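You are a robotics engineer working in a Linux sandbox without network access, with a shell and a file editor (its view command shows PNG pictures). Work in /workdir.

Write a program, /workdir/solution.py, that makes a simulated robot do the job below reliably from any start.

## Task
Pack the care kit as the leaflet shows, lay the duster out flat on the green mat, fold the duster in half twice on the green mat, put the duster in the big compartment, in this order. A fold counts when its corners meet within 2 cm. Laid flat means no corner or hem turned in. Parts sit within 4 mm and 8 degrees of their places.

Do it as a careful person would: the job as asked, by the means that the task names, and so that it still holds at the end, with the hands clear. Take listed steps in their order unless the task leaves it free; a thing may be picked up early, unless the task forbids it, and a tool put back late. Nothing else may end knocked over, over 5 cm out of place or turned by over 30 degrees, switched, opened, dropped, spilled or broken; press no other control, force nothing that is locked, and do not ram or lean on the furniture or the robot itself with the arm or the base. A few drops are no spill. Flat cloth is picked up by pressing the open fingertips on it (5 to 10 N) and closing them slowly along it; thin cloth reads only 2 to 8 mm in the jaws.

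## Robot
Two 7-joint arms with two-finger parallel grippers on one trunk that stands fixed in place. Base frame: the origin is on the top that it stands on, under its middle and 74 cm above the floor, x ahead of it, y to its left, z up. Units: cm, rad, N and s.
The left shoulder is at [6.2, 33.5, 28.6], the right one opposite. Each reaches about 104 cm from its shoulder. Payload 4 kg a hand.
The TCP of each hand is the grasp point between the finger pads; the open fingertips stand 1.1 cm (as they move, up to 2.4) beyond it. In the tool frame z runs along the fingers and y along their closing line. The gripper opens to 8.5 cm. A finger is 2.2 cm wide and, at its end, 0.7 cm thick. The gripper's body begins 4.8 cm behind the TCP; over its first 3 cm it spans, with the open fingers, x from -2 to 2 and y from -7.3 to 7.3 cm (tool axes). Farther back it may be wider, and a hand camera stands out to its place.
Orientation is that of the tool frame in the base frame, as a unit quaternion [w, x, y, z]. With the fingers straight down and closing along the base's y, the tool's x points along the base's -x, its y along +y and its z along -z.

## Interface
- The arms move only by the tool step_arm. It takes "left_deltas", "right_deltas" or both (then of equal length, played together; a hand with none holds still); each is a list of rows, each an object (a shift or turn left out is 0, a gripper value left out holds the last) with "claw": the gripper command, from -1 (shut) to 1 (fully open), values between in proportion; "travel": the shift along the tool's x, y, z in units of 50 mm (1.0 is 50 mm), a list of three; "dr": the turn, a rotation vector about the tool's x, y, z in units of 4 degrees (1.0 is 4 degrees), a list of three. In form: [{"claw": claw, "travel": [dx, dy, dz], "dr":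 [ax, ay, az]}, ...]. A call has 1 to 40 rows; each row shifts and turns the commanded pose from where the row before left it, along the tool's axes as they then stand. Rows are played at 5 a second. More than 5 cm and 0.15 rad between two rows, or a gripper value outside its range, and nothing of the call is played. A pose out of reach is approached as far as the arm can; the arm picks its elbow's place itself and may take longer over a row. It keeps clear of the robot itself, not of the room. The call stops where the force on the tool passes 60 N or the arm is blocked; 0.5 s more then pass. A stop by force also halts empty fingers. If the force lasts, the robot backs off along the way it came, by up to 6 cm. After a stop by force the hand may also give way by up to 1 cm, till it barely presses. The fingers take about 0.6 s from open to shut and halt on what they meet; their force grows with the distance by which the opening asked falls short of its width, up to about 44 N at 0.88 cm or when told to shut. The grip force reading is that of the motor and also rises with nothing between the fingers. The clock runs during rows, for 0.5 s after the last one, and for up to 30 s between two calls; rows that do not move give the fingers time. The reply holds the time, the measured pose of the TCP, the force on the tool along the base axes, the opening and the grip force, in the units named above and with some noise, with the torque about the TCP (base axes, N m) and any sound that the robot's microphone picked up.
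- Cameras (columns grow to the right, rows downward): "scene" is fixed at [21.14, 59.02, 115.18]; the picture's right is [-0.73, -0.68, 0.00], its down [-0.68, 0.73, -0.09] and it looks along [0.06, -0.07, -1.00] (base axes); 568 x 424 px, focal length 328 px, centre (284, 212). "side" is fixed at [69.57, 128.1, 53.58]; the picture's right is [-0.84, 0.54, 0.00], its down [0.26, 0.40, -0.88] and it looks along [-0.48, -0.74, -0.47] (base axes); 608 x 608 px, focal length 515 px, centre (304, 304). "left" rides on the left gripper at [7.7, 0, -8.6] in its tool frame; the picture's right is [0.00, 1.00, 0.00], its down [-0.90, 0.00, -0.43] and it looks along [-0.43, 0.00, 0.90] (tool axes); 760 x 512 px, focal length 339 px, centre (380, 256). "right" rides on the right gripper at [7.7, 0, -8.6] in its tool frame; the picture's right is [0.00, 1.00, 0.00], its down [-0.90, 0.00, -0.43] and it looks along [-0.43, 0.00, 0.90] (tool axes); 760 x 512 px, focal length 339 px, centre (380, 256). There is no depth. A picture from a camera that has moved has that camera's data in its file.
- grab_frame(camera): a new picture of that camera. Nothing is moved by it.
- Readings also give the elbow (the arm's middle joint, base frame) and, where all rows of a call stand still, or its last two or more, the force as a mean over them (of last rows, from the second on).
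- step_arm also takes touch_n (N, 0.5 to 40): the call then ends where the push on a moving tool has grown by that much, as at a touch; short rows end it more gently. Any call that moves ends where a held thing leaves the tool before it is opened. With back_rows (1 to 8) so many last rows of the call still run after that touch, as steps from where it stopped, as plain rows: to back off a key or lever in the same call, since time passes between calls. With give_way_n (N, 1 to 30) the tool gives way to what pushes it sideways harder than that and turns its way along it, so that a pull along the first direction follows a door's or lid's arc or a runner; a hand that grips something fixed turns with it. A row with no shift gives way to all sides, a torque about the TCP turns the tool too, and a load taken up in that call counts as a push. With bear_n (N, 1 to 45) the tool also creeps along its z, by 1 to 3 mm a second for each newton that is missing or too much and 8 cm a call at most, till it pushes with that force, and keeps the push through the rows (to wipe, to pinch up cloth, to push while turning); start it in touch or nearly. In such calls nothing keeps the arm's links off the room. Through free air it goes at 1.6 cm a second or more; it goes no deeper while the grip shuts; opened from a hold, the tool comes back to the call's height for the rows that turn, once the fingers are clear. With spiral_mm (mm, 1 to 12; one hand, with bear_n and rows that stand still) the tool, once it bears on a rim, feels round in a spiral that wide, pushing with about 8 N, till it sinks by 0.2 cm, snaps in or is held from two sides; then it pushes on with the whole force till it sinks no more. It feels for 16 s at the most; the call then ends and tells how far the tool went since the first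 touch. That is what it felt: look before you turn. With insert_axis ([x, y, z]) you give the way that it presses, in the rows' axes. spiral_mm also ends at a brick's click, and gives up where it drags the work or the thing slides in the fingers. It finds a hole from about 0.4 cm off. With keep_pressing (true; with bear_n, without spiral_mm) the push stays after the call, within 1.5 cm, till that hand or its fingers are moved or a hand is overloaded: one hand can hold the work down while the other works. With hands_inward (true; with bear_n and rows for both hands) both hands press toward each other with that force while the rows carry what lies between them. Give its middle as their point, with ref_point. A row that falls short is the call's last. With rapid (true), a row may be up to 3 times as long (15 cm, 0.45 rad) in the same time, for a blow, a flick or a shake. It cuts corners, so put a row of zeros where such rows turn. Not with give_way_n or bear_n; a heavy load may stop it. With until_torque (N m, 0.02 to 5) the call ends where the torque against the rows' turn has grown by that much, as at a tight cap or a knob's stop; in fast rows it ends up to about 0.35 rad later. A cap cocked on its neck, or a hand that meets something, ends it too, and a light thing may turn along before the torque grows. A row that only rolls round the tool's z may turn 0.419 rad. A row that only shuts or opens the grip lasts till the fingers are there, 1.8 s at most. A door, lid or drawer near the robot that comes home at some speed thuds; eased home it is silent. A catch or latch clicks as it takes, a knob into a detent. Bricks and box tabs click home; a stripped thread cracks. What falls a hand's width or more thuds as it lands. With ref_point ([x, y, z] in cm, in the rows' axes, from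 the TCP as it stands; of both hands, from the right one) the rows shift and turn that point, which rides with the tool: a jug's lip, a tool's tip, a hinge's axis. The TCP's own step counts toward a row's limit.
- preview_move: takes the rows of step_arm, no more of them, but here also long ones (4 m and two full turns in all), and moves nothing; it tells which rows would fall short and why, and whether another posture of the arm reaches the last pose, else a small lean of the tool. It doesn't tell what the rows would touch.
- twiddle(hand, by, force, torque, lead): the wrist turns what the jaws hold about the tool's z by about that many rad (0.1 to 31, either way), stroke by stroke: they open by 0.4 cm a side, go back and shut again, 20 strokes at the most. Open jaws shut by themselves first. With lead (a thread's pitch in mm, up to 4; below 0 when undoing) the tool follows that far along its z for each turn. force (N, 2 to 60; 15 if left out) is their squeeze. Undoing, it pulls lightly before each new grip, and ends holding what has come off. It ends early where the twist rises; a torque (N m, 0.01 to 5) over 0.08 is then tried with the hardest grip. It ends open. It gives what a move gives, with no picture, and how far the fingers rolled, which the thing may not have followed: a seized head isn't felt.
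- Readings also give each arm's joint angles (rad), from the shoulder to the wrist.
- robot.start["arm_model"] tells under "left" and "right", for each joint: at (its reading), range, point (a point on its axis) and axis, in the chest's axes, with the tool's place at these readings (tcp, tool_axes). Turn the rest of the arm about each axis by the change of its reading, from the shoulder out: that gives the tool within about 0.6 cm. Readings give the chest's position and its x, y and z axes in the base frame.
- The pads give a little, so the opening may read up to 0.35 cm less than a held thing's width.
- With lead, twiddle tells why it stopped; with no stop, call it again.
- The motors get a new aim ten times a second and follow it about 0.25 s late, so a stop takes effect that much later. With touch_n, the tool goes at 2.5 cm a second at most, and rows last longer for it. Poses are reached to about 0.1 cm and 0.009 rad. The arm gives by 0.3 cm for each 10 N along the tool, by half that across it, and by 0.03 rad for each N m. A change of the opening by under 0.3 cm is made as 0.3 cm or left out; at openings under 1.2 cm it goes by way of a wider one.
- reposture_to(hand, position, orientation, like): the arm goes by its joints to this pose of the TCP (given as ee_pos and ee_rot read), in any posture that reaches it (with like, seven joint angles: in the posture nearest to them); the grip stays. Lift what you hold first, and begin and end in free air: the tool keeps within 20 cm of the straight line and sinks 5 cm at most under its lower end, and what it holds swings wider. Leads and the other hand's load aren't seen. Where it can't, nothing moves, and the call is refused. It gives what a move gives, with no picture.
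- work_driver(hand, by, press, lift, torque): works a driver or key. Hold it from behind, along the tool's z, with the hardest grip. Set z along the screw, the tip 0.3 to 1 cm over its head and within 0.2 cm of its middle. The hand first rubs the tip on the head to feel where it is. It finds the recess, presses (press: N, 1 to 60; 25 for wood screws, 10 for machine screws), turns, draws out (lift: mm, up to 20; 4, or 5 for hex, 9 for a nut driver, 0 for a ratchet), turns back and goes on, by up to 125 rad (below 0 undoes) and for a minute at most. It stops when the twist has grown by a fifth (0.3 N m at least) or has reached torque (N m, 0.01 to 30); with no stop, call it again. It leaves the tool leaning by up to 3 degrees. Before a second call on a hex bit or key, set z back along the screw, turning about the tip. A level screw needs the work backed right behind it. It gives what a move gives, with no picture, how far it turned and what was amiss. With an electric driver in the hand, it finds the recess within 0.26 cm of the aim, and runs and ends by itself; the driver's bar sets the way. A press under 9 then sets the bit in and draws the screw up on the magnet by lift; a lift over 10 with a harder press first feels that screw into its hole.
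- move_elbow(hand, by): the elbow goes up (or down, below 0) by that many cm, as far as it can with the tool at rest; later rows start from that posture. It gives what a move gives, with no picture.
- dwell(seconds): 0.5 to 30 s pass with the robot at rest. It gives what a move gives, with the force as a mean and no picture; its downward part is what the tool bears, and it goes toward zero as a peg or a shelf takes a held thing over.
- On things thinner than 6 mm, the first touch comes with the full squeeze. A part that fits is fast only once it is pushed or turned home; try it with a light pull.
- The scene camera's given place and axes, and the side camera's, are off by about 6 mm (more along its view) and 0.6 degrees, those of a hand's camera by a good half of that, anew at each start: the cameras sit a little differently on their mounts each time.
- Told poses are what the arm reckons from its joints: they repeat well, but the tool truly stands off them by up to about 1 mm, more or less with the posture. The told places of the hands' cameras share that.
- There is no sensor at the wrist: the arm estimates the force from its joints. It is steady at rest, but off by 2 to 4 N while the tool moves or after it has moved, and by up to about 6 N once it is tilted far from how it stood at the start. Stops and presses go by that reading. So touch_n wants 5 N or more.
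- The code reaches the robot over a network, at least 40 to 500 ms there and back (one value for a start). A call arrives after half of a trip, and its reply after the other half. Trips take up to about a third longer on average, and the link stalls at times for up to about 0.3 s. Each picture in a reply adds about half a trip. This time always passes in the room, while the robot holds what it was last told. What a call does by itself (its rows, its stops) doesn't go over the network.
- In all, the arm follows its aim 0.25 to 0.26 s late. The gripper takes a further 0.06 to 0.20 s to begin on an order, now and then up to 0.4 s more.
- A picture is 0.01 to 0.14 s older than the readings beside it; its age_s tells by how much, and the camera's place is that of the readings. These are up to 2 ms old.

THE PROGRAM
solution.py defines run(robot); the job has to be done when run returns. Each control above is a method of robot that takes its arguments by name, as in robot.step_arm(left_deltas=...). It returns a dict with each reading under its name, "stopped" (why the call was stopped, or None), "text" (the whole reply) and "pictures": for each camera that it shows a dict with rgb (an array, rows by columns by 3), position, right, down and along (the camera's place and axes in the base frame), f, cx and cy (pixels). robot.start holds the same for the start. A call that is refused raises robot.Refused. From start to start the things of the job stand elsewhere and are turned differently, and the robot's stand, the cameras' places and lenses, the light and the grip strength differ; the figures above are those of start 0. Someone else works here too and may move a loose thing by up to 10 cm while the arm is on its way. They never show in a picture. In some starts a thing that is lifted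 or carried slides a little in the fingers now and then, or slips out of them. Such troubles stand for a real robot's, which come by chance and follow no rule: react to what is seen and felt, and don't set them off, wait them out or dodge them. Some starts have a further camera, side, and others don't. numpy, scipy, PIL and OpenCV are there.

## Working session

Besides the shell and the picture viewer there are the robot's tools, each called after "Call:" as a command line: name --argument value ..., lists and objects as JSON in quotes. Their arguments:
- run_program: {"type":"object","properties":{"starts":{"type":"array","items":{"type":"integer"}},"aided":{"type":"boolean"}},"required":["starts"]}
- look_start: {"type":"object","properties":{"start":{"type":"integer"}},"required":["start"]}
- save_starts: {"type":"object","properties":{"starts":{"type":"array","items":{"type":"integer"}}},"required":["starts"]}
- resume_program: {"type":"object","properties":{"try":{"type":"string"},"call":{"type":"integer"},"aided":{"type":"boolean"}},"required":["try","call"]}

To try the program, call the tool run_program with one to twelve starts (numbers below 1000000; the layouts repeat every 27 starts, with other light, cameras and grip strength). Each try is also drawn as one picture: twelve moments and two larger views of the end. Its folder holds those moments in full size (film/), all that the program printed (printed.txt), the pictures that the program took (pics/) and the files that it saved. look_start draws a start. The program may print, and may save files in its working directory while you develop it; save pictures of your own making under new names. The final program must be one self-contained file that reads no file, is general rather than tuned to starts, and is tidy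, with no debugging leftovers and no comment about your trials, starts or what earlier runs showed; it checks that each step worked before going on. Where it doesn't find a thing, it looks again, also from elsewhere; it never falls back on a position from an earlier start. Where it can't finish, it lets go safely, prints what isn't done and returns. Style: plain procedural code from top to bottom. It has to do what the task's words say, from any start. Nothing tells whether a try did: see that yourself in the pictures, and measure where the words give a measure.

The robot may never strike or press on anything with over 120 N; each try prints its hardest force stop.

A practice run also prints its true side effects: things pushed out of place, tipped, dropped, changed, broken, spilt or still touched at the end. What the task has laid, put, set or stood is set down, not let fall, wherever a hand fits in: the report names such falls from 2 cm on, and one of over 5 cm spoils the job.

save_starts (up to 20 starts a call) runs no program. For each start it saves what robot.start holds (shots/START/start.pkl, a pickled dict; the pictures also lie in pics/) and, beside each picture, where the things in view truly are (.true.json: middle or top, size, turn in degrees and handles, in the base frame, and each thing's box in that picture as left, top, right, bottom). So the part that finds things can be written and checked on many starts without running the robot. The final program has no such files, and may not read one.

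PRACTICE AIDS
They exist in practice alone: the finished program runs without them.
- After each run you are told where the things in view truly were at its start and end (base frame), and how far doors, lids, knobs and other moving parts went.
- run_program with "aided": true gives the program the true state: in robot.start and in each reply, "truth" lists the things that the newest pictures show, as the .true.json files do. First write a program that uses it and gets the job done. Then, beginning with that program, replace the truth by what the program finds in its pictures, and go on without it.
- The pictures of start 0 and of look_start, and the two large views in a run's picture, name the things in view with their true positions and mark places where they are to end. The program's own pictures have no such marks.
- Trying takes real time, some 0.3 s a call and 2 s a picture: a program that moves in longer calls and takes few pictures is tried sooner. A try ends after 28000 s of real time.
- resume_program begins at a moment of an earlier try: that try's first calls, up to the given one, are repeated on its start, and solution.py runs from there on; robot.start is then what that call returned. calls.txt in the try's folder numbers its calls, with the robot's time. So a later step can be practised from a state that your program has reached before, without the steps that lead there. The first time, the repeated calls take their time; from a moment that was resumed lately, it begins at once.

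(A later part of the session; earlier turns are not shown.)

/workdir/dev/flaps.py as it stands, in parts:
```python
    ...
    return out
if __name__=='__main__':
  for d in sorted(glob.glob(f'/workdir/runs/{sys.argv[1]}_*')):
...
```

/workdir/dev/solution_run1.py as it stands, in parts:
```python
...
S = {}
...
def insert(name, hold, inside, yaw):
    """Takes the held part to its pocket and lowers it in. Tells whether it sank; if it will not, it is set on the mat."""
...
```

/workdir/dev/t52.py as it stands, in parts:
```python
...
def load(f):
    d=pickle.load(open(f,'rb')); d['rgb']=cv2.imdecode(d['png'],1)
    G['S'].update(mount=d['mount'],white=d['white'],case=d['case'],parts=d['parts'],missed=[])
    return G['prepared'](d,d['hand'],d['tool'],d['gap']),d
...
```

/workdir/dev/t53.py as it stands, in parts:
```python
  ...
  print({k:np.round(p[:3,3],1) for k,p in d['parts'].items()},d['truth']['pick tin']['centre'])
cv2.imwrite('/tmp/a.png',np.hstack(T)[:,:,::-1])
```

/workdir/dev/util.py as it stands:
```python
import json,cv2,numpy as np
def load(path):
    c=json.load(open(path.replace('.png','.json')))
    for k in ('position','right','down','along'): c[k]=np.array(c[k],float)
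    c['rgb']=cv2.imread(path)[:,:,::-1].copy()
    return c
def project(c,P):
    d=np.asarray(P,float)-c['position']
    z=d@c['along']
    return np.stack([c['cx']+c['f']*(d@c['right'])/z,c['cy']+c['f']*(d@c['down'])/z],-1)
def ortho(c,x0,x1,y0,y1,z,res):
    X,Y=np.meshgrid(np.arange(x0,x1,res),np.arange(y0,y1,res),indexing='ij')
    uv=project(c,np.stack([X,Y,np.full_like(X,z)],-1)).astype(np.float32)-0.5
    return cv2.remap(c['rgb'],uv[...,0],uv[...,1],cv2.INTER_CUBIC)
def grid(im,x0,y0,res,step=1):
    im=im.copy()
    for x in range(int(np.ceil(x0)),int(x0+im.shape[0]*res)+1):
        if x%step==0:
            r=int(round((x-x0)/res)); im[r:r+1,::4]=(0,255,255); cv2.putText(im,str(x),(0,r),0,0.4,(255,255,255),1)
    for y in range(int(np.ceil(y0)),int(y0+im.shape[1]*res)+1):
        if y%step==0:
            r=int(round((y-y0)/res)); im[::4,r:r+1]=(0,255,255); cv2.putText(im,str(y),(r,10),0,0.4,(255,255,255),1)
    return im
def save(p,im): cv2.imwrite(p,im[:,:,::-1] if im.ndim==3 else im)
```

Call:
run_program --starts '[307,308,310,311,312,313,314,315,316,317,318,319]'

```text
start 307: the program ran to its end; ended at 1459 s after 622 calls; force stops 0; side effects: none; picture: runs/084_start307/film.png
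truly, at the start (base frame, cm): string wax stick middle [12.9, 86.5, 3.2], turned -92.0 degrees; cleaner bottle middle [39.5, 96.8, 4.3], turned 110.0 degrees; lemon oil bottle middle [19.2, 94.9, 3.8], turned -176.0 degrees; pick tin middle [13.5, 93.7, 1.5], turned 80.0 degrees; steel slide middle [25.5, 90.2, 2.8], turned -110.0 degrees; fret eraser middle [19.2, 86.5, 1.4], turned -8.0 degrees; string winder middle [34.9, 88.8, 1.1], turned -12.0 degrees; duster middle [31.1, 11.2, 2.1], its own corners [[24.4, 4.8, 0.9], [27.1, 12.9, 0.1], [30.2, 21.0, 0.1], [34.7, 2.0, 0.1]], 20% lying open; green mat top [22.7, 43.0, 0.2], turned 90.0 degrees; big compartment top [30.2, 72.5, 0.6], turned 90.0 degrees; leaflet middle [-9.9, 74.4, 13.3], turned 96.0 degrees; care case middle [23.7, 72.5, 1.3], turned 90.0 degrees; folded teal t-shirt middle [25.0, -12.5, 3.1], turned 91.0 degrees; folded teal t-shirt middle [24.7, -12.9, 1.0], turned 89.0 degrees
truly, at the end (base frame, cm): string wax stick middle [11.1, 73.9, 3.8], turned -91.0 degrees; cleaner bottle middle [11.2, 65.4, 4.9], turned 129.0 degrees; lemon oil bottle middle [11.1, 69.9, 4.4], turned -174.0 degrees; pick tin middle [11.0, 79.1, 2.1], turned 114.0 degrees; steel slide middle [17.2, 65.4, 3.4], turned -124.0 degrees; fret eraser middle [17.0, 70.5, 2.0], turned -90.0 degrees; string winder middle [17.3, 77.9, 1.7], turned 91.0 degrees; duster middle [30.1, 72.4, 1.0], its own corners [[23.4, 65.7, 2.4], [24.8, 66.8, 1.3], [23.5, 65.3, 1.5], [23.4, 65.5, 1.3]], 27% lying open; green mat top [22.7, 43.0, 0.2], turned 90.0 degrees; big compartment top [30.6, 72.8, 0.6], turned 90.0 degrees; folded teal t-shirt middle [25.0, -12.5, 3.1], turned 91.0 degrees; folded teal t-shirt middle [24.7,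 -12.9, 1.0], turned 89.0 degrees; care case middle [24.1, 72.7, 1.3], turned 90.0 degrees; leaflet middle [-9.9, 74.4, 13.3], turned 96.0 degrees
  55 s  The fret eraser sits in its pocket.
  82 s  Looking for the string winder.
  99 s  The string winder sits in its pocket.
 116 s  Looking for the steel slide.
 158 s  The steel slide sits in its pocket.
 182 s  The pick tin sits in its pocket.
 207 s  The cleaner bottle sits in its pocket.
 234 s  The lemon oil bottle sits in its pocket.
 258 s  The string wax stick sits in its pocket.
 273 s  Opening the duster out.
 347 s  Laying the duster flat by its far hem.
 432 s  The duster lies flat on the mat. Folding it.
 482 s  The duster lies folded once. Folding it again.
 538 s  Opening the duster out.
 902 s  Opening the duster out.
1147 s  Laying the duster flat by its far hem.
1221 s  Laying the duster flat by its far hem.
1292 s  The duster lies flat on the mat. Folding it.
1345 s  The duster lies folded once. Folding it again.
1398 s  The duster lies folded twice. Putting it in the big compartment.
1458 s  Done: the kit is packed, and the duster lies folded twice in the big compartment.

start 308: the program ran to its end; ended at 726 s after 351 calls; force stops 0; side effects: none; picture: runs/084_start308/film.png
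truly, at the start (base frame, cm): string wax stick middle [38.0, 96.3, 3.2], turned 149.0 degrees; cleaner bottle middle [9.3, 88.3, 4.3], turned 33.0 degrees; lemon oil bottle middle [-2.1, 94.1, 3.8], turned 171.0 degrees; pick tin middle [20.3, 94.6, 1.5], turned 175.0 degrees; steel slide middle [23.3, 87.9, 2.8], turned 96.0 degrees; fret eraser middle [31.2, 89.2, 1.4], turned 142.0 degrees; string winder middle [40.0, 90.5, 1.1], turned 9.0 degrees; duster middle [28.5, 12.7, 2.2], its own corners [[20.2, 13.6, 0.9], [24.8, 14.5, 0.1], [32.2, 20.8, 0.1], [26.7, 3.7, 0.1]], 19% lying open; green mat top [22.7, 43.0, 0.2], turned 90.0 degrees; big compartment top [30.2, 72.5, 0.6], turned 90.0 degrees; leaflet middle [-10.0, 65.5, 13.3], turned 96.0 degrees; care case middle [23.7, 72.5, 1.3], turned 90.0 degrees; folded teal t-shirt middle [25.0, -12.5, 3.1], turned 91.0 degrees; folded teal t-shirt middle [24.7, -12.9, 1.0], turned 89.0 degrees
truly, at the end (base frame, cm): string wax stick middle [10.8, 73.8, 3.8], turned 151.0 degrees; cleaner bottle middle [10.9, 65.1, 4.9], turned 35.0 degrees; lemon oil bottle middle [10.8, 69.5, 4.4], turned -136.0 degrees; pick tin middle [10.8, 78.7, 2.1], turned -168.0 degrees; steel slide middle [16.9, 65.3, 3.4], turned 91.0 degrees; fret eraser middle [16.9, 70.2, 2.0], turned 90.0 degrees; string winder middle [17.1, 77.7, 1.7], turned 90.0 degrees; duster middle [30.4, 72.3, 1.0], its own corners [[24.0, 64.9, 1.0], [23.5, 65.4, 0.7], [23.5, 65.3, 0.9], [24.2, 64.8, 0.9]], 27% lying open; green mat top [22.7, 43.0, 0.2], turned 90.0 degrees; big compartment top [30.3, 72.5, 0.6], turned 90.0 degrees; folded teal t-shirt middle [25.0, -12.5, 3.1], turned 91.0 degrees; folded teal t-shirt middle [24.7, -12.9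, 1.0], turned 89.0 degrees; care case middle [23.8, 72.5, 1.3], turned 90.0 degrees; leaflet middle [-10.0, 65.5, 13.3], turned 96.0 degrees
  58 s  The fret eraser sits in its pocket.
  89 s  The string winder sits in its pocket.
 115 s  The steel slide sits in its pocket.
 128 s  Looking for the pick tin.
 164 s  The pick tin sits in its pocket.
 191 s  The cleaner bottle sits in its pocket.
 219 s  The lemon oil bottle sits in its pocket.
 246 s  Looking for the string wax stick.
 261 s  The string wax stick sits in its pocket.
 275 s  Opening the duster out.
 482 s  Laying the duster flat by its far hem.
 563 s  The duster lies flat on the mat. Folding it.
 612 s  The duster lies folded once. Folding it again.
 664 s  The duster lies folded twice. Putting it in the big compartment.
 726 s  Done: the kit is packed, and the duster lies folded twice in the big compartment.

start 310: the program ran to its end; ended at 598 s after 298 calls; force stops 0; side effects: none; picture: runs/084_start310/film.png
truly, at the start (base frame, cm): string wax stick middle [36.3, 86.7, 3.2], turned -93.0 degrees; cleaner bottle middle [27.9, 90.8, 4.3], turned -78.0 degrees; lemon oil bottle middle [14.9, 86.9, 3.8], turned 178.0 degrees; pick tin middle [-1.5, 91.1, 1.5], turned -157.0 degrees; steel slide middle [22.7, 86.6, 2.8], turned 38.0 degrees; fret eraser middle [19.0, 94.7, 1.4], turned 108.0 degrees; string winder middle [37.4, 93.5, 1.1], turned -93.0 degrees; duster middle [28.6, 13.6, 2.3], its own corners [[20.6, 8.5, 0.8], [24.8, 17.5, 0.1], [29.2, 23.0, 0.1], [29.6, 4.8, 0.1]], 19% lying open; green mat top [22.7, 43.0, 0.2], turned 90.0 degrees; big compartment top [30.2, 72.5, 0.6], turned 90.0 degrees; leaflet middle [-9.0, 61.6, 13.3], turned 85.0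 degrees; folded teal t-shirt middle [25.0, -12.5, 3.1], turned 91.0 degrees; folded teal t-shirt middle [24.7, -12.9, 1.0], turned 89.0 degrees; care case middle [23.7, 72.5, 1.3], turned 90.0 degrees
truly, at the end (base frame, cm): string wax stick middle [10.7, 73.8, 3.8], turned -91.0 degrees; cleaner bottle middle [10.7, 65.3, 4.9], turned -79.0 degrees; lemon oil bottle middle [10.7, 69.6, 4.4], turned 179.0 degrees; pick tin middle [10.6, 78.9, 2.1], turned -103.0 degrees; steel slide middle [16.8, 65.2, 3.4], turned 78.0 degrees; fret eraser middle [16.7, 70.3, 2.0], turned 90.0 degrees; string winder middle [17.0, 77.9, 1.7], turned 90.0 degrees; duster middle [29.4, 71.9, 1.0], its own corners [[22.4, 64.7, 1.1], [22.1, 65.1, 0.9], [22.2, 65.3, 0.7], [22.4, 65.3, 1.3]], 26% lying open; green mat top [22.7, 43.0, 0.2], turned 90.0 degrees; big compartment top [30.2, 72.6, 0.6], turned 90.0 degrees; folded teal t-shirt middle [25.0, -12.5, 3.1], turned 91.0 degrees; folded teal t-shirt middle [24.7, -12.9, 1.0], turned 89.0 degrees; care case middle [23.7, 72.6, 1.3], turned 90.0 degrees; leaflet middle [-9.0, 61.6, 13.3], turned 85.0 degrees
  54 s  The fret eraser sits in its pocket.
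  85 s  The string winder sits in its pocket.
 100 s  Looking for the steel slide.
 143 s  The steel slide sits in its pocket.
 166 s  The pick tin sits in its pocket.
 189 s  The cleaner bottle sits in its pocket.
 214 s  The lemon oil bottle sits in its pocket.
 239 s  The string wax stick sits in its pocket.
 254 s  Opening the duster out.
 361 s  Laying the duster flat by its far hem.
 435 s  The duster lies flat on the mat. Folding it.
 484 s  The duster lies folded once. Folding it again.
 539 s  The duster lies folded twice. Putting it in the big compartment.
 598 s  Done: the kit is packed, and the duster lies folded twice in the big compartment.

start 311: the program ran to its end; ended at 562 s after 281 calls; force stops 0; side effects: none; picture: runs/084_start311/film.png
truly, at the start (base frame, cm): string wax stick middle [36.5, 98.3, 3.2], turned 66.0 degrees; cleaner bottle middle [12.9, 91.8, 4.3], turned -3.0 degrees; lemon oil bottle middle [31.1, 93.3, 3.8], turned -156.0 degrees; pick tin middle [20.5, 87.2, 1.5], turned -20.0 degrees; steel slide middle [28.5, 86.4, 2.8], turned -101.0 degrees; fret eraser middle [0.6, 83.8, 1.4], turned 7.0 degrees; string winder middle [38.6, 91.2, 1.1], turned -101.0 degrees; duster middle [27.9, 13.4, 2.3], its own corners [[19.6, 11.2, 0.1], [24.4, 18.0, 0.1], [30.4, 22.1, 0.1], [26.5, 4.2, 0.1]], 20% lying open; green mat top [22.7, 43.0, 0.2], turned 90.0 degrees; big compartment top [30.2, 72.5, 0.6], turned 90.0 degrees; leaflet middle [-12.9, 54.2, 13.3], turned 91.0 degrees; folded teal t-shirt middle [25.0, -12.5, 3.1], turned 91.0 degrees; care case middle [23.7, 72.5, 1.3], turned 90.0 degrees; folded teal t-shirt middle [24.7, -12.9, 1.0], turned 89.0 degrees
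truly, at the end (base frame, cm): string wax stick middle [10.8, 74.2, 3.8], turned 67.0 degrees; cleaner bottle middle [10.8, 65.6, 4.9], turned -2.0 degrees; lemon oil bottle middle [10.8, 70.0, 4.4], turned -155.0 degrees; pick tin middle [10.9, 79.1, 2.1], turned -18.0 degrees; steel slide middle [16.9, 65.7, 3.4], turned -93.0 degrees; fret eraser middle [16.7, 70.7, 2.0], turned 89.0 degrees; string winder middle [17.2, 78.0, 1.7], turned 89.0 degrees; duster middle [29.6, 72.4, 1.0], its own corners [[22.6, 65.0, 0.9], [22.7, 65.5, 0.9], [22.8, 65.5, 0.7], [22.6, 65.7, 1.2]], 27% lying open; green mat top [22.7, 43.0, 0.2], turned 90.0 degrees; big compartment top [30.3, 72.8, 0.6], turned 90.0 degrees; folded teal t-shirt middle [25.0, -12.5, 3.1], turned 91.0 degrees; folded teal t-shirt middle [24.7, -12.9, 1.0], turned 89.0 degrees; care case middle [23.8, 72.8, 1.3], turned 90.0 degrees
  52 s  The fret eraser sits in its pocket.
  84 s  The string winder sits in its pocket.
 114 s  The steel slide sits in its pocket.
 135 s  The pick tin sits in its pocket.
 157 s  The cleaner bottle sits in its pocket.
 183 s  The lemon oil bottle sits in its pocket.
 210 s  The string wax stick sits in its pocket.
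 226 s  Opening the duster out.
 330 s  Laying the duster flat by its far hem.
 407 s  The duster lies flat on the mat. Folding it.
 454 s  The duster lies folded once. Folding it again.
 502 s  The duster lies folded twice. Putting it in the big compartment.
 562 s  Done: the kit is packed, and the duster lies folded twice in the big compartment.

start 312: the program ran to its end; ended at 1058 s after 448 calls; force stops 0; side effects: none; picture: runs/084_start312/film.png
truly, at the start (base frame, cm): string wax stick middle [38.3, 95.4, 3.2], turned -72.0 degrees; cleaner bottle middle [14.9, 93.3, 4.3], turned -63.0 degrees; lemon oil bottle middle [32.1, 96.5, 3.8], turned -33.0 degrees; pick tin middle [21.6, 90.6, 1.5], turned 92.0 degrees; steel slide middle [42.4, 93.7, 2.8], turned -101.0 degrees; fret eraser middle [29.2, 87.5, 1.4], turned 90.0 degrees; string winder middle [35.4, 88.4, 1.1], turned -96.0 degrees; duster middle [24.1, 12.3, 2.4], its own corners [[15.9, 10.9, 0.9], [20.9, 14.6, 0.1], [30.1, 19.1, 0.1], [20.8, 4.0, 0.1]], 19% lying open; green mat top [22.7, 43.0, 0.2], turned 90.0 degrees; big compartment top [30.2, 72.5, 0.6], turned 90.0 degrees; leaflet middle [-8.6, 69.6, 13.3], turned 77.0 degrees; care case middle [23.7, 72.5, 1.3], turned 90.0 degrees; folded teal t-shirt middle [25.0, -12.5, 3.1], turned 91.0 degrees; folded teal t-shirt middle [24.7, -12.9, 1.0], turned 89.0 degrees
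truly, at the end (base frame, cm): string wax stick middle [10.7, 74.1, 3.8], turned -70.0 degrees; cleaner bottle middle [10.6, 65.5, 4.9], turned -62.0 degrees; lemon oil bottle middle [10.7, 69.8, 4.4], turned -28.0 degrees; pick tin middle [10.7, 79.1, 2.1], turned 70.0 degrees; steel slide middle [16.6, 65.6, 3.4], turned -132.0 degrees; fret eraser middle [16.8, 70.6, 2.0], turned 89.0 degrees; string winder middle [17.2, 77.9, 1.7], turned 90.0 degrees; duster middle [29.8, 72.4, 1.0], its own corners [[22.9, 65.1, 1.0], [22.7, 65.6, 0.8], [22.8, 65.7, 0.7], [22.9, 65.6, 1.2]], 26% lying open; green mat top [22.7, 43.0, 0.2], turned 90.0 degrees; big compartment top [30.2, 72.7, 0.6], turned 90.0 degrees; folded teal t-shirt middle [25.0, -12.5, 3.1], turned 91.0 degrees; folded teal t-shirt middle [24.7, -12.9, 1.0], turned 89.0 degrees; care case middle [23.7, 72.7, 1.3], turned 90.0 degrees; leaflet middle [-8.6, 69.6, 13.3], turned 77.0 degrees
  57 s  The fret eraser sits in its pocket.
  98 s  The string winder sits in its pocket.
 126 s  The steel slide sits in its pocket.
 152 s  The pick tin sits in its pocket.
 179 s  The cleaner bottle sits in its pocket.
 210 s  The lemon oil bottle sits in its pocket.
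 235 s  The string wax stick sits in its pocket.
 254 s  Opening the duster out.
 367 s  Laying the duster flat by its far hem.
 452 s  The duster lies flat on the mat. Folding it.
 509 s  The duster lies folded once. Folding it again.
 560 s  The duster lies folded twice. Putting it in the big compartment.
 611 s  Opening the duster out.
 718 s  Laying the duster flat by its far hem.
 804 s  Laying the duster flat by its far hem.
 889 s  The duster lies flat on the mat. Folding it.
 943 s  The duster lies folded once. Folding it again.
 995 s  The duster lies folded twice. Putting it in the big compartment.
1058 s  Done: the kit is packed, and the duster lies folded twice in the big compartment.

start 313: the program ran to its end; ended at 2223 s after 826 calls; force stops 0; side effects: none; picture: runs/084_start313/film.png
truly, at the start (base frame, cm): string wax stick middle [-0.2, 86.9, 3.2], turned -168.0 degrees; cleaner bottle middle [21.3, 96.2, 4.3], turned -81.0 degrees; lemon oil bottle middle [22.7, 87.8, 3.8], turned 102.0 degrees; pick tin middle [-6.4, 89.3, 1.5], turned -72.0 degrees; steel slide middle [37.2, 91.6, 2.8], turned 107.0 degrees; fret eraser middle [29.0, 96.1, 1.4], turned 124.0 degrees; string winder middle [29.8, 87.8, 1.1], turned 118.0 degrees; duster middle [28.3, 11.7, 2.6], its own corners [[20.5, 12.2, 0.4], [24.5, 15.1, 0.1], [32.9, 19.2, 0.1], [23.1, 3.7, 0.1]], 20% lying open; green mat top [22.7, 43.0, 0.2], turned 90.0 degrees; big compartment top [30.2, 72.5, 0.6], turned 90.0 degrees; care case middle [23.7, 72.5, 1.3], turned 90.0 degrees; leaflet middle [-11.9, 57.4, 13.3], turned 93.0 degrees; folded teal t-shirt middle [25.0, -12.5, 3.1], turned 91.0 degrees; folded teal t-shirt middle [24.7, -12.9, 1.0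], turned 89.0 degrees
truly, at the end (base frame, cm): string wax stick middle [10.6, 73.9, 3.8], turned -120.0 degrees; cleaner bottle middle [10.7, 65.4, 4.9], turned -79.0 degrees; lemon oil bottle middle [10.6, 69.8, 4.4], turned 104.0 degrees; pick tin middle [10.8, 79.0, 2.1], turned -13.0 degrees; steel slide middle [16.7, 65.4, 3.4], turned 108.0 degrees; fret eraser middle [16.8, 70.4, 2.0], turned 90.0 degrees; string winder middle [17.0, 77.8, 1.7], turned 90.0 degrees; duster middle [29.3, 34.1, 1.2], its own corners [[33.7, 46.0, 0.3], [30.0, 25.7, 0.5], [31.1, 16.8, 0.5], [33.7, 29.2, 0.8]], 36% lying open; green mat top [22.7, 43.0, 0.2], turned 90.0 degrees; big compartment top [30.2, 72.6, 0.6], turned 90.0 degrees; folded teal t-shirt middle [25.0, -12.5, 3.1], turned 91.0 degrees; folded teal t-shirt middle [24.7, -12.9, 1.0], turned 89.0 degrees
  40 s  Looking for the fret eraser.
  86 s  The fret eraser sits in its pocket.
 103 s  Looking for the string winder.
 147 s  The string winder sits in its pocket.
 174 s  The steel slide sits in its pocket.
 203 s  The pick tin sits in its pocket.
 231 s  The cleaner bottle sits in its pocket.
 260 s  The lemon oil bottle sits in its pocket.
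 290 s  The string wax stick sits in its pocket.
 307 s  Opening the duster out.
 362 s  Opening the duster out.
 471 s  Laying the duster flat by its far hem.
 534 s  Opening the duster out.
 654 s  Laying the duster flat by its far hem.
 719 s  Laying the duster flat by its far hem.
 811 s  Laying the duster flat by its far hem.
 924 s  Laying the duster flat by its far hem.
1013 s  Laying the duster flat by its far hem.
1105 s  Laying the duster flat by its far hem.
1192 s  Laying the duster flat by its far hem.
1278 s  Opening the duster out.
1381 s  Laying the duster flat by its far hem.
1450 s  Opening the duster out.
1536 s  Laying the duster flat by its far hem.
1621 s  Laying the duster flat by its far hem.
1698 s  Laying the duster flat by its far hem.
1784 s  Laying the duster flat by its far hem.
1876 s  Laying the duster flat by its far hem.
1966 s  Laying the duster flat by its far hem.
2058 s  Laying the duster flat by its far hem.
2146 s  Opening the duster out.
2218 s  Stopped, as the duster would not lie as it should. Not done: laying out, folding and putting away the duster; the last check of the kit.

start 314: the program ran to its end; ended at 536 s after 283 calls; force stops 0; side effects: none; picture: runs/084_start314/film.png
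truly, at the start (base frame, cm): string wax stick middle [20.5, 88.3, 3.2], turned 36.0 degrees; cleaner bottle middle [-9.0, 88.7, 4.3], turned 153.0 degrees; lemon oil bottle middle [30.8, 95.7, 3.8], turned 0.0 degrees; pick tin middle [5.2, 90.5, 1.5], turned 23.0 degrees; steel slide middle [17.0, 95.5, 2.8], turned 99.0 degrees; fret eraser middle [25.6, 89.4, 1.4], turned 26.0 degrees; string winder middle [38.5, 91.4, 1.1], turned 103.0 degrees; duster middle [24.8, 9.9, 2.2], its own corners [[18.9, 3.3, 1.5], [19.7, 11.3, 0.1], [23.5, 20.2, 0.1], [27.5, 3.0, 0.1]], 20% lying open; green mat top [22.7, 43.0, 0.2], turned 90.0 degrees; big compartment top [30.2, 72.5, 0.6], turned 90.0 degrees; leaflet middle [-9.0, 62.6, 13.3], turned 91.0 degrees; folded teal t-shirt middle [25.0, -12.5, 3.1], turned 91.0 degrees; folded teal t-shirt middle [24.7, -12.9, 1.0], turned 89.0 degrees; care case middle [23.7, 72.5, 1.3], turned 90.0 degrees
truly, at the end (base frame, cm): string wax stick middle [10.6, 73.6, 3.8], turned 37.0 degrees; cleaner bottle middle [10.6, 65.2, 4.9], turned -154.0 degrees; lemon oil bottle middle [10.7, 69.5, 4.4], turned 2.0 degrees; pick tin middle [10.6, 78.7, 2.1], turned 64.0 degrees; steel slide middle [16.7, 65.3, 3.4], turned 99.0 degrees; fret eraser middle [16.7, 70.3, 2.0], turned 90.0 degrees; string winder middle [17.0, 77.7, 1.7], turned 91.0 degrees; duster middle [29.8, 72.3, 1.0], its own corners [[22.9, 65.3, 1.2], [23.0, 65.2, 1.1], [22.6, 65.2, 0.9], [22.7, 65.6, 0.7]], 27% lying open; green mat top [22.7, 43.0, 0.2], turned 90.0 degrees; big compartment top [30.2, 72.5, 0.6], turned 90.0 degrees; folded teal t-shirt middle [25.0, -12.5, 3.1], turned 91.0 degrees; folded teal t-shirt middle [24.7, -12.9, 1.0], turned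 89.0 degrees; care case middle [23.7, 72.5, 1.3], turned 90.0 degrees; leaflet middle [-7.8, 55.1, 13.3], turned 84.0 degrees
  41 s  Looking for the fret eraser.
  71 s  The fret eraser sits in its pocket.
  97 s  The string winder sits in its pocket.
 121 s  The steel slide sits in its pocket.
 142 s  The pick tin sits in its pocket.
 166 s  The cleaner bottle sits in its pocket.
 190 s  The lemon oil bottle sits in its pocket.
 213 s  The string wax stick sits in its pocket.
 229 s  Opening the duster out.
 304 s  Laying the duster flat by its far hem.
 377 s  The duster lies flat on the mat. Folding it.
 431 s  The duster lies folded once. Folding it again.
 479 s  The duster lies folded twice. Putting it in the big compartment.
 536 s  Done: the kit is packed, and the duster lies folded twice in the big compartment.

start 315: the program ran to its end; ended at 1050 s after 478 calls; force stops 0; side effects: none; picture: runs/084_start315/film.png
truly, at the start (base frame, cm): string wax stick middle [18.9, 95.3, 3.2], turned 161.0 degrees; cleaner bottle middle [22.6, 87.5, 4.3], turned -144.0 degrees; lemon oil bottle middle [38.5, 92.3, 3.8], turned -163.0 degrees; pick tin middle [1.2, 90.6, 1.5], turned -65.0 degrees; steel slide middle [3.6, 74.3, 2.8], turned 118.0 degrees; fret eraser middle [16.2, 89.7, 1.4], turned 55.0 degrees; string winder middle [30.8, 91.6, 1.1], turned 80.0 degrees; duster middle [23.4, 13.4, 2.2], its own corners [[16.0, 8.2, 0.6], [19.5, 15.3, 0.1], [25.9, 21.5, 0.1], [26.5, 3.8, 0.1]], 21% lying open; green mat top [22.7, 43.0, 0.2], turned 90.0 degrees; big compartment top [30.2, 72.5, 0.6], turned 90.0 degrees; leaflet middle [-11.0, 63.1, 13.3], turned 85.0 degrees; care case middle [23.7, 72.5, 1.3], turned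 90.0 degrees; folded teal t-shirt middle [25.0, -12.5, 3.1], turned 91.0 degrees; folded teal t-shirt middle [24.7, -12.9, 1.0], turned 89.0 degrees
truly, at the end (base frame, cm): string wax stick middle [10.7, 73.8, 3.8], turned 162.0 degrees; cleaner bottle middle [10.7, 65.3, 4.9], turned -142.0 degrees; lemon oil bottle middle [10.7, 69.8, 4.4], turned -161.0 degrees; pick tin middle [10.6, 79.0, 2.1], turned -17.0 degrees; steel slide middle [16.7, 65.5, 3.4], turned 171.0 degrees; fret eraser middle [16.7, 70.4, 2.0], turned 90.0 degrees; string winder middle [17.2, 77.9, 1.7], turned 91.0 degrees; duster middle [30.3, 72.1, 1.0], its own corners [[23.7, 64.4, 1.0], [24.9, 66.4, 0.9], [23.6, 65.1, 0.7], [23.8, 65.2, 1.9]], 27% lying open; green mat top [22.7, 43.0, 0.2], turned 90.0 degrees; big compartment top [30.2, 72.6, 0.6], turned 90.0 degrees; folded teal t-shirt middle [25.0, -12.5, 3.1], turned 91.0 degrees; folded teal t-shirt middle [24.7, -12.9, 1.0], turned 89.0 degrees; care case middle [23.7, 72.6, 1.3], turned 90.0 degrees; leaflet middle [-11.0, 63.1, 13.3], turned 85.0 degrees
  55 s  The fret eraser sits in its pocket.
  82 s  Looking for the string winder.
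 121 s  The string winder sits in its pocket.
 145 s  The steel slide sits in its pocket.
 168 s  The pick tin sits in its pocket.
 192 s  The cleaner bottle sits in its pocket.
 218 s  The lemon oil bottle sits in its pocket.
 243 s  The string wax stick sits in its pocket.
 261 s  Opening the duster out.
 335 s  Laying the duster flat by its far hem.
 417 s  The duster lies flat on the mat. Folding it.
 468 s  The duster lies folded once. Folding it again.
 524 s  The duster lies folded twice. Putting it in the big compartment.
 574 s  Opening the duster out.
 652 s  Laying the duster flat by its far hem.
 736 s  Laying the duster flat by its far hem.
 816 s  Laying the duster flat by its far hem.
 897 s  The duster lies flat on the mat. Folding it.
 945 s  The duster lies folded once. Folding it again.
 996 s  The duster lies folded twice. Putting it in the big compartment.
1050 s  Done: the kit is packed, and the duster lies folded twice in the big compartment.

start 316: the program ran to its end; ended at 1561 s after 669 calls; force stops 0; side effects: none; picture: runs/084_start316/film.png
truly, at the start (base frame, cm): string wax stick middle [41.1, 98.5, 3.2], turned 50.0 degrees; cleaner bottle middle [16.7, 86.4, 4.3], turned -81.0 degrees; lemon oil bottle middle [0.0, 92.2, 3.8], turned -72.0 degrees; pick tin middle [18.0, 94.1, 1.5], turned 180.0 degrees; steel slide middle [23.1, 88.0, 2.8], turned -20.0 degrees; fret eraser middle [29.9, 93.0, 1.4], turned -157.0 degrees; string winder middle [37.7, 89.7, 1.1], turned 105.0 degrees; duster middle [30.5, 11.9, 2.1], its own corners [[23.7, 5.0, 0.9], [24.9, 13.3, 0.1], [28.4, 22.6, 0.1], [33.5, 4.5, 1.1]], 24% lying open; green mat top [22.7, 43.0, 0.2], turned 90.0 degrees; big compartment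 top [30.2, 72.5, 0.6], turned 90.0 degrees; folded teal t-shirt middle [25.0, -12.5, 3.1], turned 91.0 degrees; folded teal t-shirt middle [24.7, -12.9, 1.0], turned 89.0 degrees; care case middle [23.7, 72.5, 1.3], turned 90.0 degrees
truly, at the end (base frame, cm): string wax stick middle [10.7, 73.8, 3.8], turned 57.0 degrees; cleaner bottle middle [10.7, 65.3, 4.9], turned -80.0 degrees; lemon oil bottle middle [10.7, 69.7, 4.4], turned -24.0 degrees; pick tin middle [10.8, 78.9, 2.1], turned -169.0 degrees; steel slide middle [16.7, 65.4, 3.4], turned 4.0 degrees; fret eraser middle [16.7, 70.3, 2.0], turned -90.0 degrees; string winder middle [17.2, 77.8, 1.7], turned 90.0 degrees; duster middle [30.0, 71.9, 1.0], its own corners [[23.1, 64.8, 1.5], [23.4, 64.9, 1.1], [23.5, 64.5, 1.4], [23.1, 65.0, 1.4]], 25% lying open; green mat top [22.7, 43.0, 0.2], turned 90.0 degrees; big compartment top [30.2, 72.5, 0.6], turned 90.0 degrees; folded teal t-shirt middle [25.0, -12.5, 3.1], turned 91.0 degrees; folded teal t-shirt middle [24.7, -12.9, 1.0], turned 89.0 degrees; care case middle [23.7, 72.5, 1.3], turned 90.0 degrees; leaflet middle [-10.6, 55.4, 13.3], turned 89.0 degrees
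  43 s  Looking for the fret eraser.
  88 s  The fret eraser sits in its pocket.
 113 s  The string winder sits in its pocket.
 137 s  The steel slide sits in its pocket.
 151 s  Looking for the pick tin.
 186 s  The pick tin sits in its pocket.
 207 s  The cleaner bottle sits in its pocket.
 234 s  The lemon oil bottle sits in its pocket.
 260 s  The string wax stick sits in its pocket.
 273 s  Opening the duster out.
 307 s  Opening the duster out.
 576 s  Laying the duster flat by its far hem.
 646 s  The duster lies flat on the mat. Folding it.
 682 s  Laying the duster flat by its far hem.
 766 s  Laying the duster flat by its far hem.
 848 s  The duster lies flat on the mat. Folding it.
 896 s  The duster lies folded once. Folding it again.
 946 s  The duster lies folded twice. Putting it in the big compartment.
 986 s  The duster lies folded twice. Putting it in the big compartment.
1034 s  Opening the duster out.
1151 s  Laying the duster flat by its far hem.
1239 s  Laying the duster flat by its far hem.
1318 s  Laying the duster flat by its far hem.
1402 s  The duster lies flat on the mat. Folding it.
1452 s  The duster lies folded once. Folding it again.
1502 s  The duster lies folded twice. Putting it in the big compartment.
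1561 s  Done: the kit is packed, and the duster lies folded twice in the big compartment.

start 317: the program ran to its end; ended at 569 s after 281 calls; force stops 0; side effects: none; picture: runs/084_start317/film.png
truly, at the start (base frame, cm): string wax stick middle [32.7, 92.8, 3.2], turned 84.0 degrees; cleaner bottle middle [26.5, 93.3, 4.3], turned 133.0 degrees; lemon oil bottle middle [30.0, 86.9, 3.8], turned 14.0 degrees; pick tin middle [13.1, 87.3, 1.5], turned 64.0 degrees; steel slide middle [21.0, 88.4, 2.8], turned 125.0 degrees; fret eraser middle [6.4, 95.3, 1.4], turned -173.0 degrees; string winder middle [40.0, 93.8, 1.1], turned 168.0 degrees; duster middle [31.3, 12.3, 1.9], its own corners [[21.9, 7.3, 0.7], [23.8, 16.0, 0.1], [33.8, 20.4, 0.1], [34.9, 3.4, 0.5]], 24% lying open; green mat top [22.7, 43.0, 0.2], turned 90.0 degrees; big compartment top [30.2, 72.5, 0.6], turned 90.0 degrees; folded teal t-shirt middle [25.0, -12.5, 3.1], turned 91.0 degrees; folded teal t-shirt middle [24.7, -12.9, 1.0], turned 89.0 degrees; care case middle [23.7, 72.5, 1.3], turned 90.0 degrees
truly, at the end (base frame, cm): string wax stick middle [10.8, 73.8, 3.8], turned 85.0 degrees; cleaner bottle middle [10.7, 65.3, 4.9], turned 135.0 degrees; lemon oil bottle middle [10.8, 69.6, 4.4], turned 16.0 degrees; pick tin middle [10.8, 78.9, 2.1], turned 65.0 degrees; steel slide middle [16.8, 65.5, 3.4], turned 126.0 degrees; fret eraser middle [16.9, 70.3, 2.0], turned -91.0 degrees; string winder middle [17.1, 77.7, 1.7], turned 90.0 degrees; duster middle [30.4, 72.3, 1.0], its own corners [[24.1, 64.7, 0.9], [23.9, 64.7, 1.4], [23.7, 65.0, 1.5], [24.0, 65.0, 0.7]], 26% lying open; green mat top [22.7, 43.0, 0.2], turned 90.0 degrees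; big compartment top [30.3, 72.6, 0.6], turned 90.0 degrees; folded teal t-shirt middle [25.0, -12.5, 3.1], turned 91.0 degrees; folded teal t-shirt middle [24.7, -12.9, 1.0], turned 89.0 degrees; care case middle [23.8, 72.6, 1.3], turned 90.0 degrees; leaflet middle [-7.7, 72.2, 13.3], turned 88.0 degrees
  57 s  The fret eraser sits in its pocket.
  85 s  The string winder sits in its pocket.
 109 s  The steel slide sits in its pocket.
 131 s  The pick tin sits in its pocket.
 155 s  The cleaner bottle sits in its pocket.
 180 s  The lemon oil bottle sits in its pocket.
 206 s  The string wax stick sits in its pocket.
 219 s  Opening the duster out.
 327 s  Laying the duster flat by its far hem.
 405 s  The duster lies flat on the mat. Folding it.
 456 s  The duster lies folded once. Folding it again.
 508 s  The duster lies folded twice. Putting it in the big compartment.
 569 s  Done: the kit is packed, and the duster lies folded twice in the big compartment.

start 318: the program ran to its end; ended at 620 s after 307 calls; force stops 0; side effects: none; picture: runs/084_start318/film.png
truly, at the start (base frame, cm): string wax stick middle [27.2, 87.5, 3.2], turned 152.0 degrees; cleaner bottle middle [6.7, 95.7, 4.3], turned 53.0 degrees; lemon oil bottle middle [2.9, 88.9, 3.8], turned -178.0 degrees; pick tin middle [20.6, 89.0, 1.5], turned 89.0 degrees; steel slide middle [13.6, 95.1, 2.8], turned 84.0 degrees; fret eraser middle [10.5, 87.5, 1.4], turned 73.0 degrees; string winder middle [33.5, 90.1, 1.1], turned -71.0 degrees; duster middle [26.4, 12.1, 1.8], its own corners [[17.9, 5.4, 1.3], [16.8, 16.6, 0.1], [28.3, 21.1, 0.1], [27.6, 4.7, 0.1]], 24% lying open; green mat top [22.7, 43.0, 0.2], turned 90.0 degrees; big compartment top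 [30.2, 72.5, 0.6], turned 90.0 degrees; leaflet middle [-10.5, 70.4, 13.3], turned 91.0 degrees; folded teal t-shirt middle [25.0, -12.5, 3.1], turned 91.0 degrees; folded teal t-shirt middle [24.7, -12.9, 1.0], turned 89.0 degrees; care case middle [23.7, 72.5, 1.3], turned 90.0 degrees
truly, at the end (base frame, cm): string wax stick middle [10.7, 73.7, 3.8], turned 153.0 degrees; cleaner bottle middle [10.8, 65.1, 4.9], turned 89.0 degrees; lemon oil bottle middle [10.8, 69.7, 4.4], turned -131.0 degrees; pick tin middle [10.8, 78.8, 2.1], turned 62.0 degrees; steel slide middle [16.8, 65.4, 3.4], turned 54.0 degrees; fret eraser middle [16.7, 70.4, 2.0], turned 89.0 degrees; string winder middle [17.1, 77.7, 1.7], turned 91.0 degrees; duster middle [29.9, 72.1, 1.0], its own corners [[22.7, 65.3, 1.2], [22.8, 65.3, 0.8], [22.8, 65.4, 1.0], [23.0, 65.1, 1.1]], 25% lying open; green mat top [22.7, 43.0, 0.2], turned 90.0 degrees; big compartment top [30.2, 72.5, 0.6], turned 90.0 degrees; folded teal t-shirt middle [25.0, -12.5, 3.1], turned 91.0 degrees; folded teal t-shirt middle [24.7, -12.9, 1.0], turned 89.0 degrees; care case middle [23.7, 72.5, 1.3], turned 90.0 degrees; leaflet middle [-10.5, 70.4, 13.3], turned 91.0 degrees
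  52 s  The fret eraser sits in its pocket.
  70 s  Looking for the string winder.
 110 s  The string winder sits in its pocket.
 140 s  The steel slide sits in its pocket.
 163 s  The pick tin sits in its pocket.
 187 s  The cleaner bottle sits in its pocket.
 212 s  The lemon oil bottle sits in its pocket.
 235 s  The string wax stick sits in its pocket.
 253 s  Opening the duster out.
 380 s  Laying the duster flat by its far hem.
 463 s  The duster lies flat on the mat. Folding it.
 513 s  The duster lies folded once. Folding it again.
 563 s  The duster lies folded twice. Putting it in the big compartment.
 620 s  Done: the kit is packed, and the duster lies folded twice in the big compartment.

start 319: the program ran to its end; ended at 1376 s after 611 calls; force stops 0; side effects: none; picture: runs/084_start319/film.png
truly, at the start (base frame, cm): string wax stick middle [41.3, 93.3, 3.2], turned -101.0 degrees; cleaner bottle middle [2.7, 75.5, 4.3], turned -61.0 degrees; lemon oil bottle middle [34.9, 93.1, 3.8], turned 124.0 degrees; pick tin middle [4.2, 97.2, 1.5], turned 50.0 degrees; steel slide middle [34.6, 98.1, 2.8], turned 121.0 degrees; fret eraser middle [10.3, 88.2, 1.4], turned -22.0 degrees; string winder middle [20.2, 92.5, 1.1], turned -59.0 degrees; duster middle [29.6, 10.5, 2.1], its own corners [[21.5, 5.0, 1.3], [25.6, 12.3, 0.1], [32.1, 18.7, 0.1], [32.6, 2.7, 0.1]], 21% lying open; green mat top [22.7, 43.0, 0.2], turned 90.0 degrees; big compartment top [30.2, 72.5, 0.6], turned 90.0 degrees; folded teal t-shirt middle [25.0, -12.5, 3.1], turned 91.0 degrees; folded teal t-shirt middle [24.7, -12.9, 1.0], turned 89.0 degrees; care case middle [23.7, 72.5, 1.3], turned 90.0 degrees
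truly, at the end (base frame, cm): string wax stick middle [10.6, 73.7, 3.8], turned -98.0 degrees; cleaner bottle middle [10.9, 65.1, 4.9], turned -12.0 degrees; lemon oil bottle middle [10.8, 69.6, 4.4], turned 127.0 degrees; pick tin middle [10.4, 78.8, 2.1], turned 99.0 degrees; steel slide middle [16.9, 65.4, 3.4], turned 128.0 degrees; fret eraser middle [16.7, 70.4, 2.0], turned -88.0 degrees; string winder middle [16.9, 77.9, 1.7], turned 93.0 degrees; duster middle [29.9, 71.7, 1.0], its own corners [[23.4, 64.6, 0.7], [23.2, 64.4, 0.9], [23.0, 64.4, 1.1], [22.8, 64.8, 1.2]], 25% lying open; green mat top [22.7, 43.0, 0.2], turned 90.0 degrees; big compartment top [30.1, 73.1, 0.6], turned 92.0 degrees; folded teal t-shirt middle [25.0, -12.5, 3.1], turned 91.0 degrees; folded teal t-shirt middle [24.7, -12.9, 1.0], turned 89.0 degrees; care case middle [23.6, 72.9, 1.3], turned 92.0 degrees; leaflet middle [-11.7, 63.3, 13.3], turned 88.0 degrees
  51 s  The fret eraser sits in its pocket.
  79 s  The string winder sits in its pocket.
 113 s  The steel slide sits in its pocket.
 136 s  The pick tin sits in its pocket.
 159 s  The cleaner bottle sits in its pocket.
 185 s  The lemon oil bottle sits in its pocket.
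 209 s  The string wax stick sits in its pocket.
 222 s  Opening the duster out.
 296 s  Laying the duster flat by its far hem.
 376 s  The duster lies flat on the mat. Folding it.
 428 s  The duster lies folded once. Folding it again.
 477 s  The duster lies folded twice. Putting it in the big compartment.
 518 s  Opening the duster out.
 564 s  Opening the duster out.
 829 s  Laying the duster flat by its far hem.
 916 s  The duster lies flat on the mat. Folding it.
 960 s  Opening the duster out.
1051 s  Laying the duster flat by its far hem.
1139 s  The duster lies flat on the mat. Folding it.
1189 s  The duster lies folded once. Folding it again.
1240 s  The duster lies folded twice. Putting it in the big compartment.
1279 s  The duster lies folded twice. Putting it in the big compartment.
1319 s  The duster lies folded twice. Putting it in the big compartment.
1376 s  Done: the kit is packed, and the duster lies folded twice in the big compartment.
```

```bash
cd /workdir && ls runs/084_start315 && ls runs/084_start315/pics | head -5 && ls runs/084_start315/pics | wc -l && head -c 1500 runs/084_start315/calls.txt && echo && cat dev/off.py && cat runs/084_start315/pics/$(ls runs/084_start315/pics | grep json | tail -1) && ls runs/084_start315/film
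```

```text
calls.txt
film
film.png
pics
printed.txt
solution.py
000_left.json
000_left.png
000_right.json
000_right.png
000_scene.json
216
1 3.2 s step_arm
2 5.3 s step_arm
3 5.4 s grab_frame
4 8.8 s step_arm
5 8.9 s grab_frame
6 12.9 s step_arm
7 12.9 s grab_frame
8 15.2 s step_arm
9 17.6 s reposture_to
10 20.9 s step_arm
11 21.0 s grab_frame
12 25.2 s step_arm
13 25.2 s grab_frame
14 30.6 s step_arm
15 30.7 s grab_frame
16 32.8 s step_arm
17 37.0 s step_arm
18 38.6 s step_arm
19 41.4 s step_arm
20 44.4 s step_arm
21 44.5 s grab_frame
22 45.6 s step_arm
23 47.3 s step_arm
24 48.3 s step_arm
25 49.5 s step_arm
26 50.8 s step_arm
27 51.8 s step_arm
28 51.8 s grab_frame
29 55.1 s step_arm
30 55.1 s grab_frame
31 58.7 s step_arm
32 58.7 s grab_frame
33 60.1 s step_arm
34 64.5 s step_arm
35 66.1 s step_arm
36 68.9 s step_arm
37 71.8 s step_arm
38 71.9 s grab_frame
39 73.5 s step_arm
40 74.7 s step_arm
41 75.7 s step_arm
42 77.0 s step_arm
43 78.1 s step_arm
44 79.1 s step_arm
45 79.2 s grab_frame
46 82.4 s step_arm
47 82.5 s grab_frame
48 84.7 s step_arm
49 84.8 s grab_frame
50 88.0 s step_arm
51 88.1 s grab_frame
52 91.1 s step_arm
53 91.2 s grab_frame
54 94.8 s step_arm
55 94.9 s grab_frame
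56 99.7 s step_arm
57 99.7 s grab_frame
58 102.3 s step_arm
59 102.4 s grab_frame
60 103.7 s step_arm
61 107.6 s step_arm
62 108.6 s step_arm
63 110.0 s step_arm
64 110.1 s grab_frame
65 111.6 s step_arm
66 113.0 s step_arm
67 114.5 s step_arm
68 115.8 s step_arm
69 117.2 s step_arm
70 118.9 s step_arm
71 119.0 s grab_frame
72 121.2 s step_arm
73 121.2 s grab_frame
74 124.5 s step_arm
75 124.5 s grab_frame
76 126.7 s step_arm
7
"""offline helpers: exec the src files into one namespace"""
import sys,glob,json,pickle
sys.path.insert(0,'/workdir/dev')
import util
def source(*names):
    g={}
    exec(compile("".join(open(f'/workdir/src/{n}.py').read() for n in names),'src','exec'),g)
    g['log']=lambda *a:None
    return g

import re,numpy as np,cv2
def old_view(G,path,gap=8.5):
    s=util.load(path); R=np.column_stack([s['right'],s['down'],s['along']])
    Rt=R@np.array([[0,-.9026,-.4305],[1,0,0],[0,-.4305,.9026]]).T
    T=np.eye(4); T[:3,:3]=Rt; T[:3,3]=s['position']-Rt@[7.7,0,-8.6]
    return G['prepared'](s,'left',T,gap)
def run_mount(d):
    v=[float(x) for x in re.findall(r'-?\d+\.\d+',[l for l in open(d+'/log.txt') if 'CASE' in l][0].split('CASE')[1])]
    return np.r_[v[3:6],np.radians(v[6:9])]
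def kept(G,path):
    d=pickle.load(open(path,'rb')); d['rgb']=cv2.imdecode(d['png'],1)
    G['S'].update(mount=d['mount'],white=d['white'],case=d['case'],parts=d['parts'],mat=d['mat'],edge=d['edge'])
    return G['prepared'](d,d['hand'],d['tool'],d['gap']),d
def rgb8(v,scale=1):
    im=np.clip(np.nan_to_num(v['img'],nan=.6)*190,0,255).astype(np.uint8)
    return cv2.resize(im,None,fx=scale,fy=scale,interpolation=cv2.INTER_CUBIC)
{"position": [33.56, 71.93, 32.39], "right": [-0.0092, -1.0, -0.0034], "down": [-0.9036, 0.0069, 0.4282], "along": [-0.4281, 0.0071, -0.9037], "f": 338.9, "cx": 380.0, "cy": 256.0, "age_s": 0.093}00_0s.png
01_44s.png
02_77s.png
03_115s.png
04_166s.png
05_234s.png
06_341s.png
07_481s.png
08_671s.png
09_790s.png
10_927s.png
11_1050s.png
```

View /workdir/runs/084_start315/film.png

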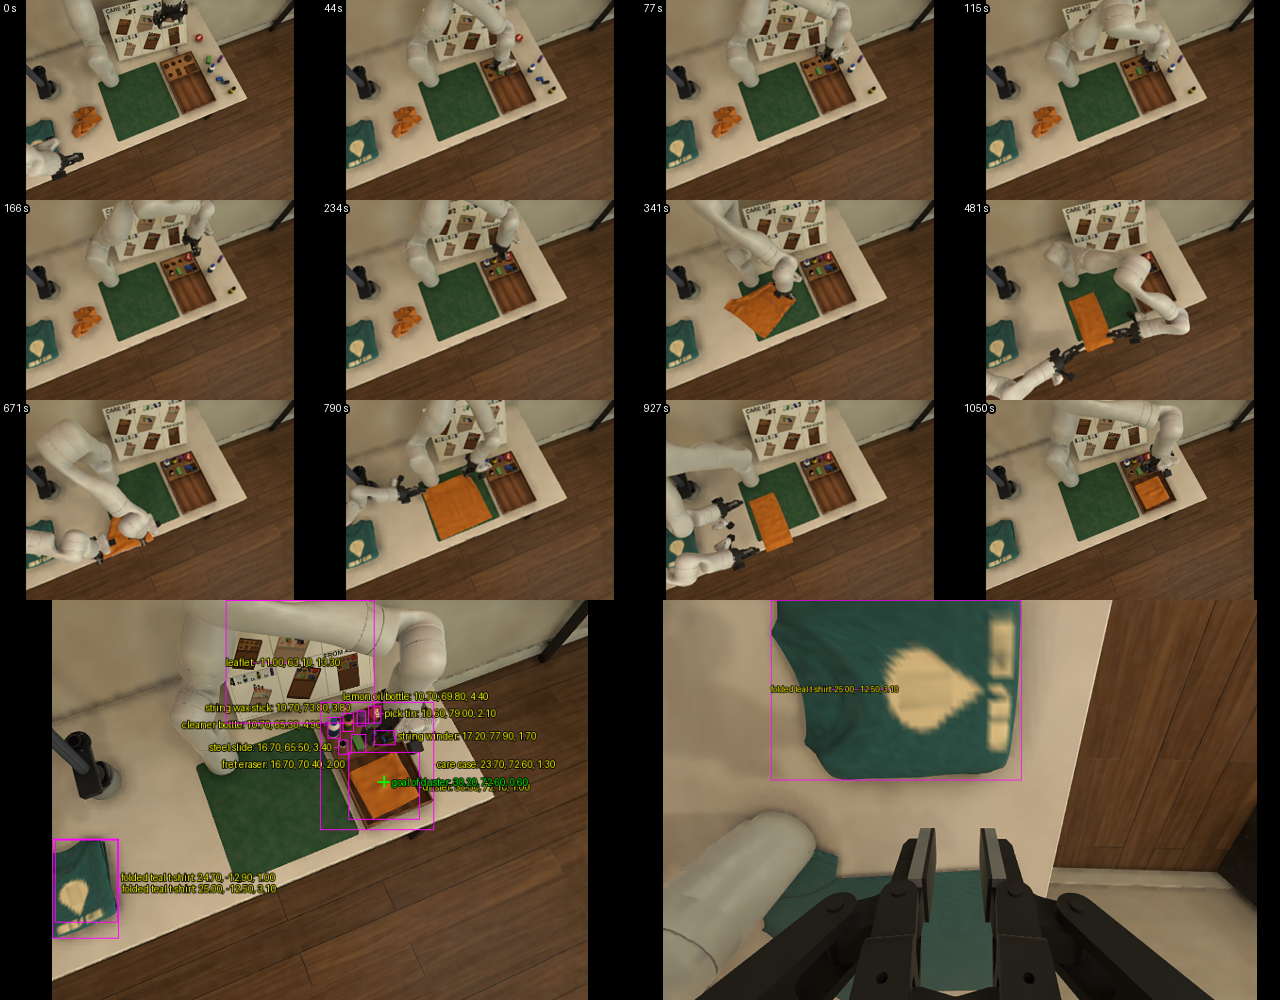

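```bash
cd /workdir && cat > dev/top.py <<'E'
"""top.py RUN start t0-t1[,t0-t1..] [x0,y0,w,h,cell]: top views of the clean run's pictures"""
import sys,glob,json,re,numpy as np,cv2
sys.path.insert(0,'/workdir/dev')
def pics(run,start):
    d=f'/workdir/runs/{run}_start{start}'
    T=[float(l.split()[1]) for l in open(d+'/calls.txt') if 'grab_frame' in l]
    F=sorted(f for f in glob.glob(d+'/pics/*.png') if not f.split('/')[-1].startswith('000_'))
    C=[int(l.split()[0]) for l in open(d+'/calls.txt') if 'grab_frame' in l]
    assert len(T)==len(F),(len(T),len(F))
    return list(zip(T,F,C))
def top(f,x0,y0,w,h,cell,z=0.4):
    j=json.load(open(f[:-4]+'.json')); im=cv2.imread(f)
    R=np.column_stack([j['right'],j['down'],j['along']])
    X,Y=np.meshgrid(x0+w-cell*np.arange(int(w/cell)),y0+h-cell*np.arange(int(h/cell)),indexing='ij')
    d=(np.dstack([X,Y,0*X+z])-j['position'])@R
    u=(j['cx']-.5+j['f']*d[...,0]/np.maximum(d[...,2],.01)).astype('f'); v=(j['cy']-.5+j['f']*d[...,1]/np.maximum(d[...,2],.01)).astype('f')
    return cv2.remap(im,u,v,cv2.INTER_CUBIC)
def sheet(tiles,out='/tmp/a.png',W=1800):
    h=max(t.shape[0] for t in tiles); w=max(t.shape[1] for t in tiles); n=max(1,W//w)
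    rows=-(-len(tiles)//n); S=np.zeros((rows*h,min(n,len(tiles))*w,3),np.uint8)
    for i,t in enumerate(tiles): S[i//n*h:i//n*h+t.shape[0],i%n*w:i%n*w+t.shape[1]]=t
    cv2.imwrite(out,S)
def label(t,s):
    t=np.ascontiguousarray(t); cv2.putText(t,s,(3,14),0,.5,(0,0,0),3); cv2.putText(t,s,(3,14),0,.5,(255,255,255),1); return t
if __name__=='__main__':
    run=sys.argv[1]; box=[float(v) for v in sys.argv[2].split(',')] if sys.argv[2]!='raw' else None; tiles=[]
    for a in sys.argv[3:]:
        start,rs=a.split(':')
        for r in rs.split(','):
            lo,hi=map(float,r.split('-'))
            for t,f,c in pics(run,start):
                if lo<=t<=hi: tiles.append(label(top(f,*box) if box else cv2.resize(cv2.imread(f),None,fx=.78,fy=.78,interpolation=cv2.INTER_AREA),f'{start} {t:.0f}s c{c}'))
    sheet(tiles)
E
python3 dev/top.py 084 5,20,45,45,0.1 315:885-1000 && cp /tmp/a.png /tmp/b.png && python3 dev/top.py 084 5,20,45,45,0.1 307:1280-1400
```

```text
(no output)
```

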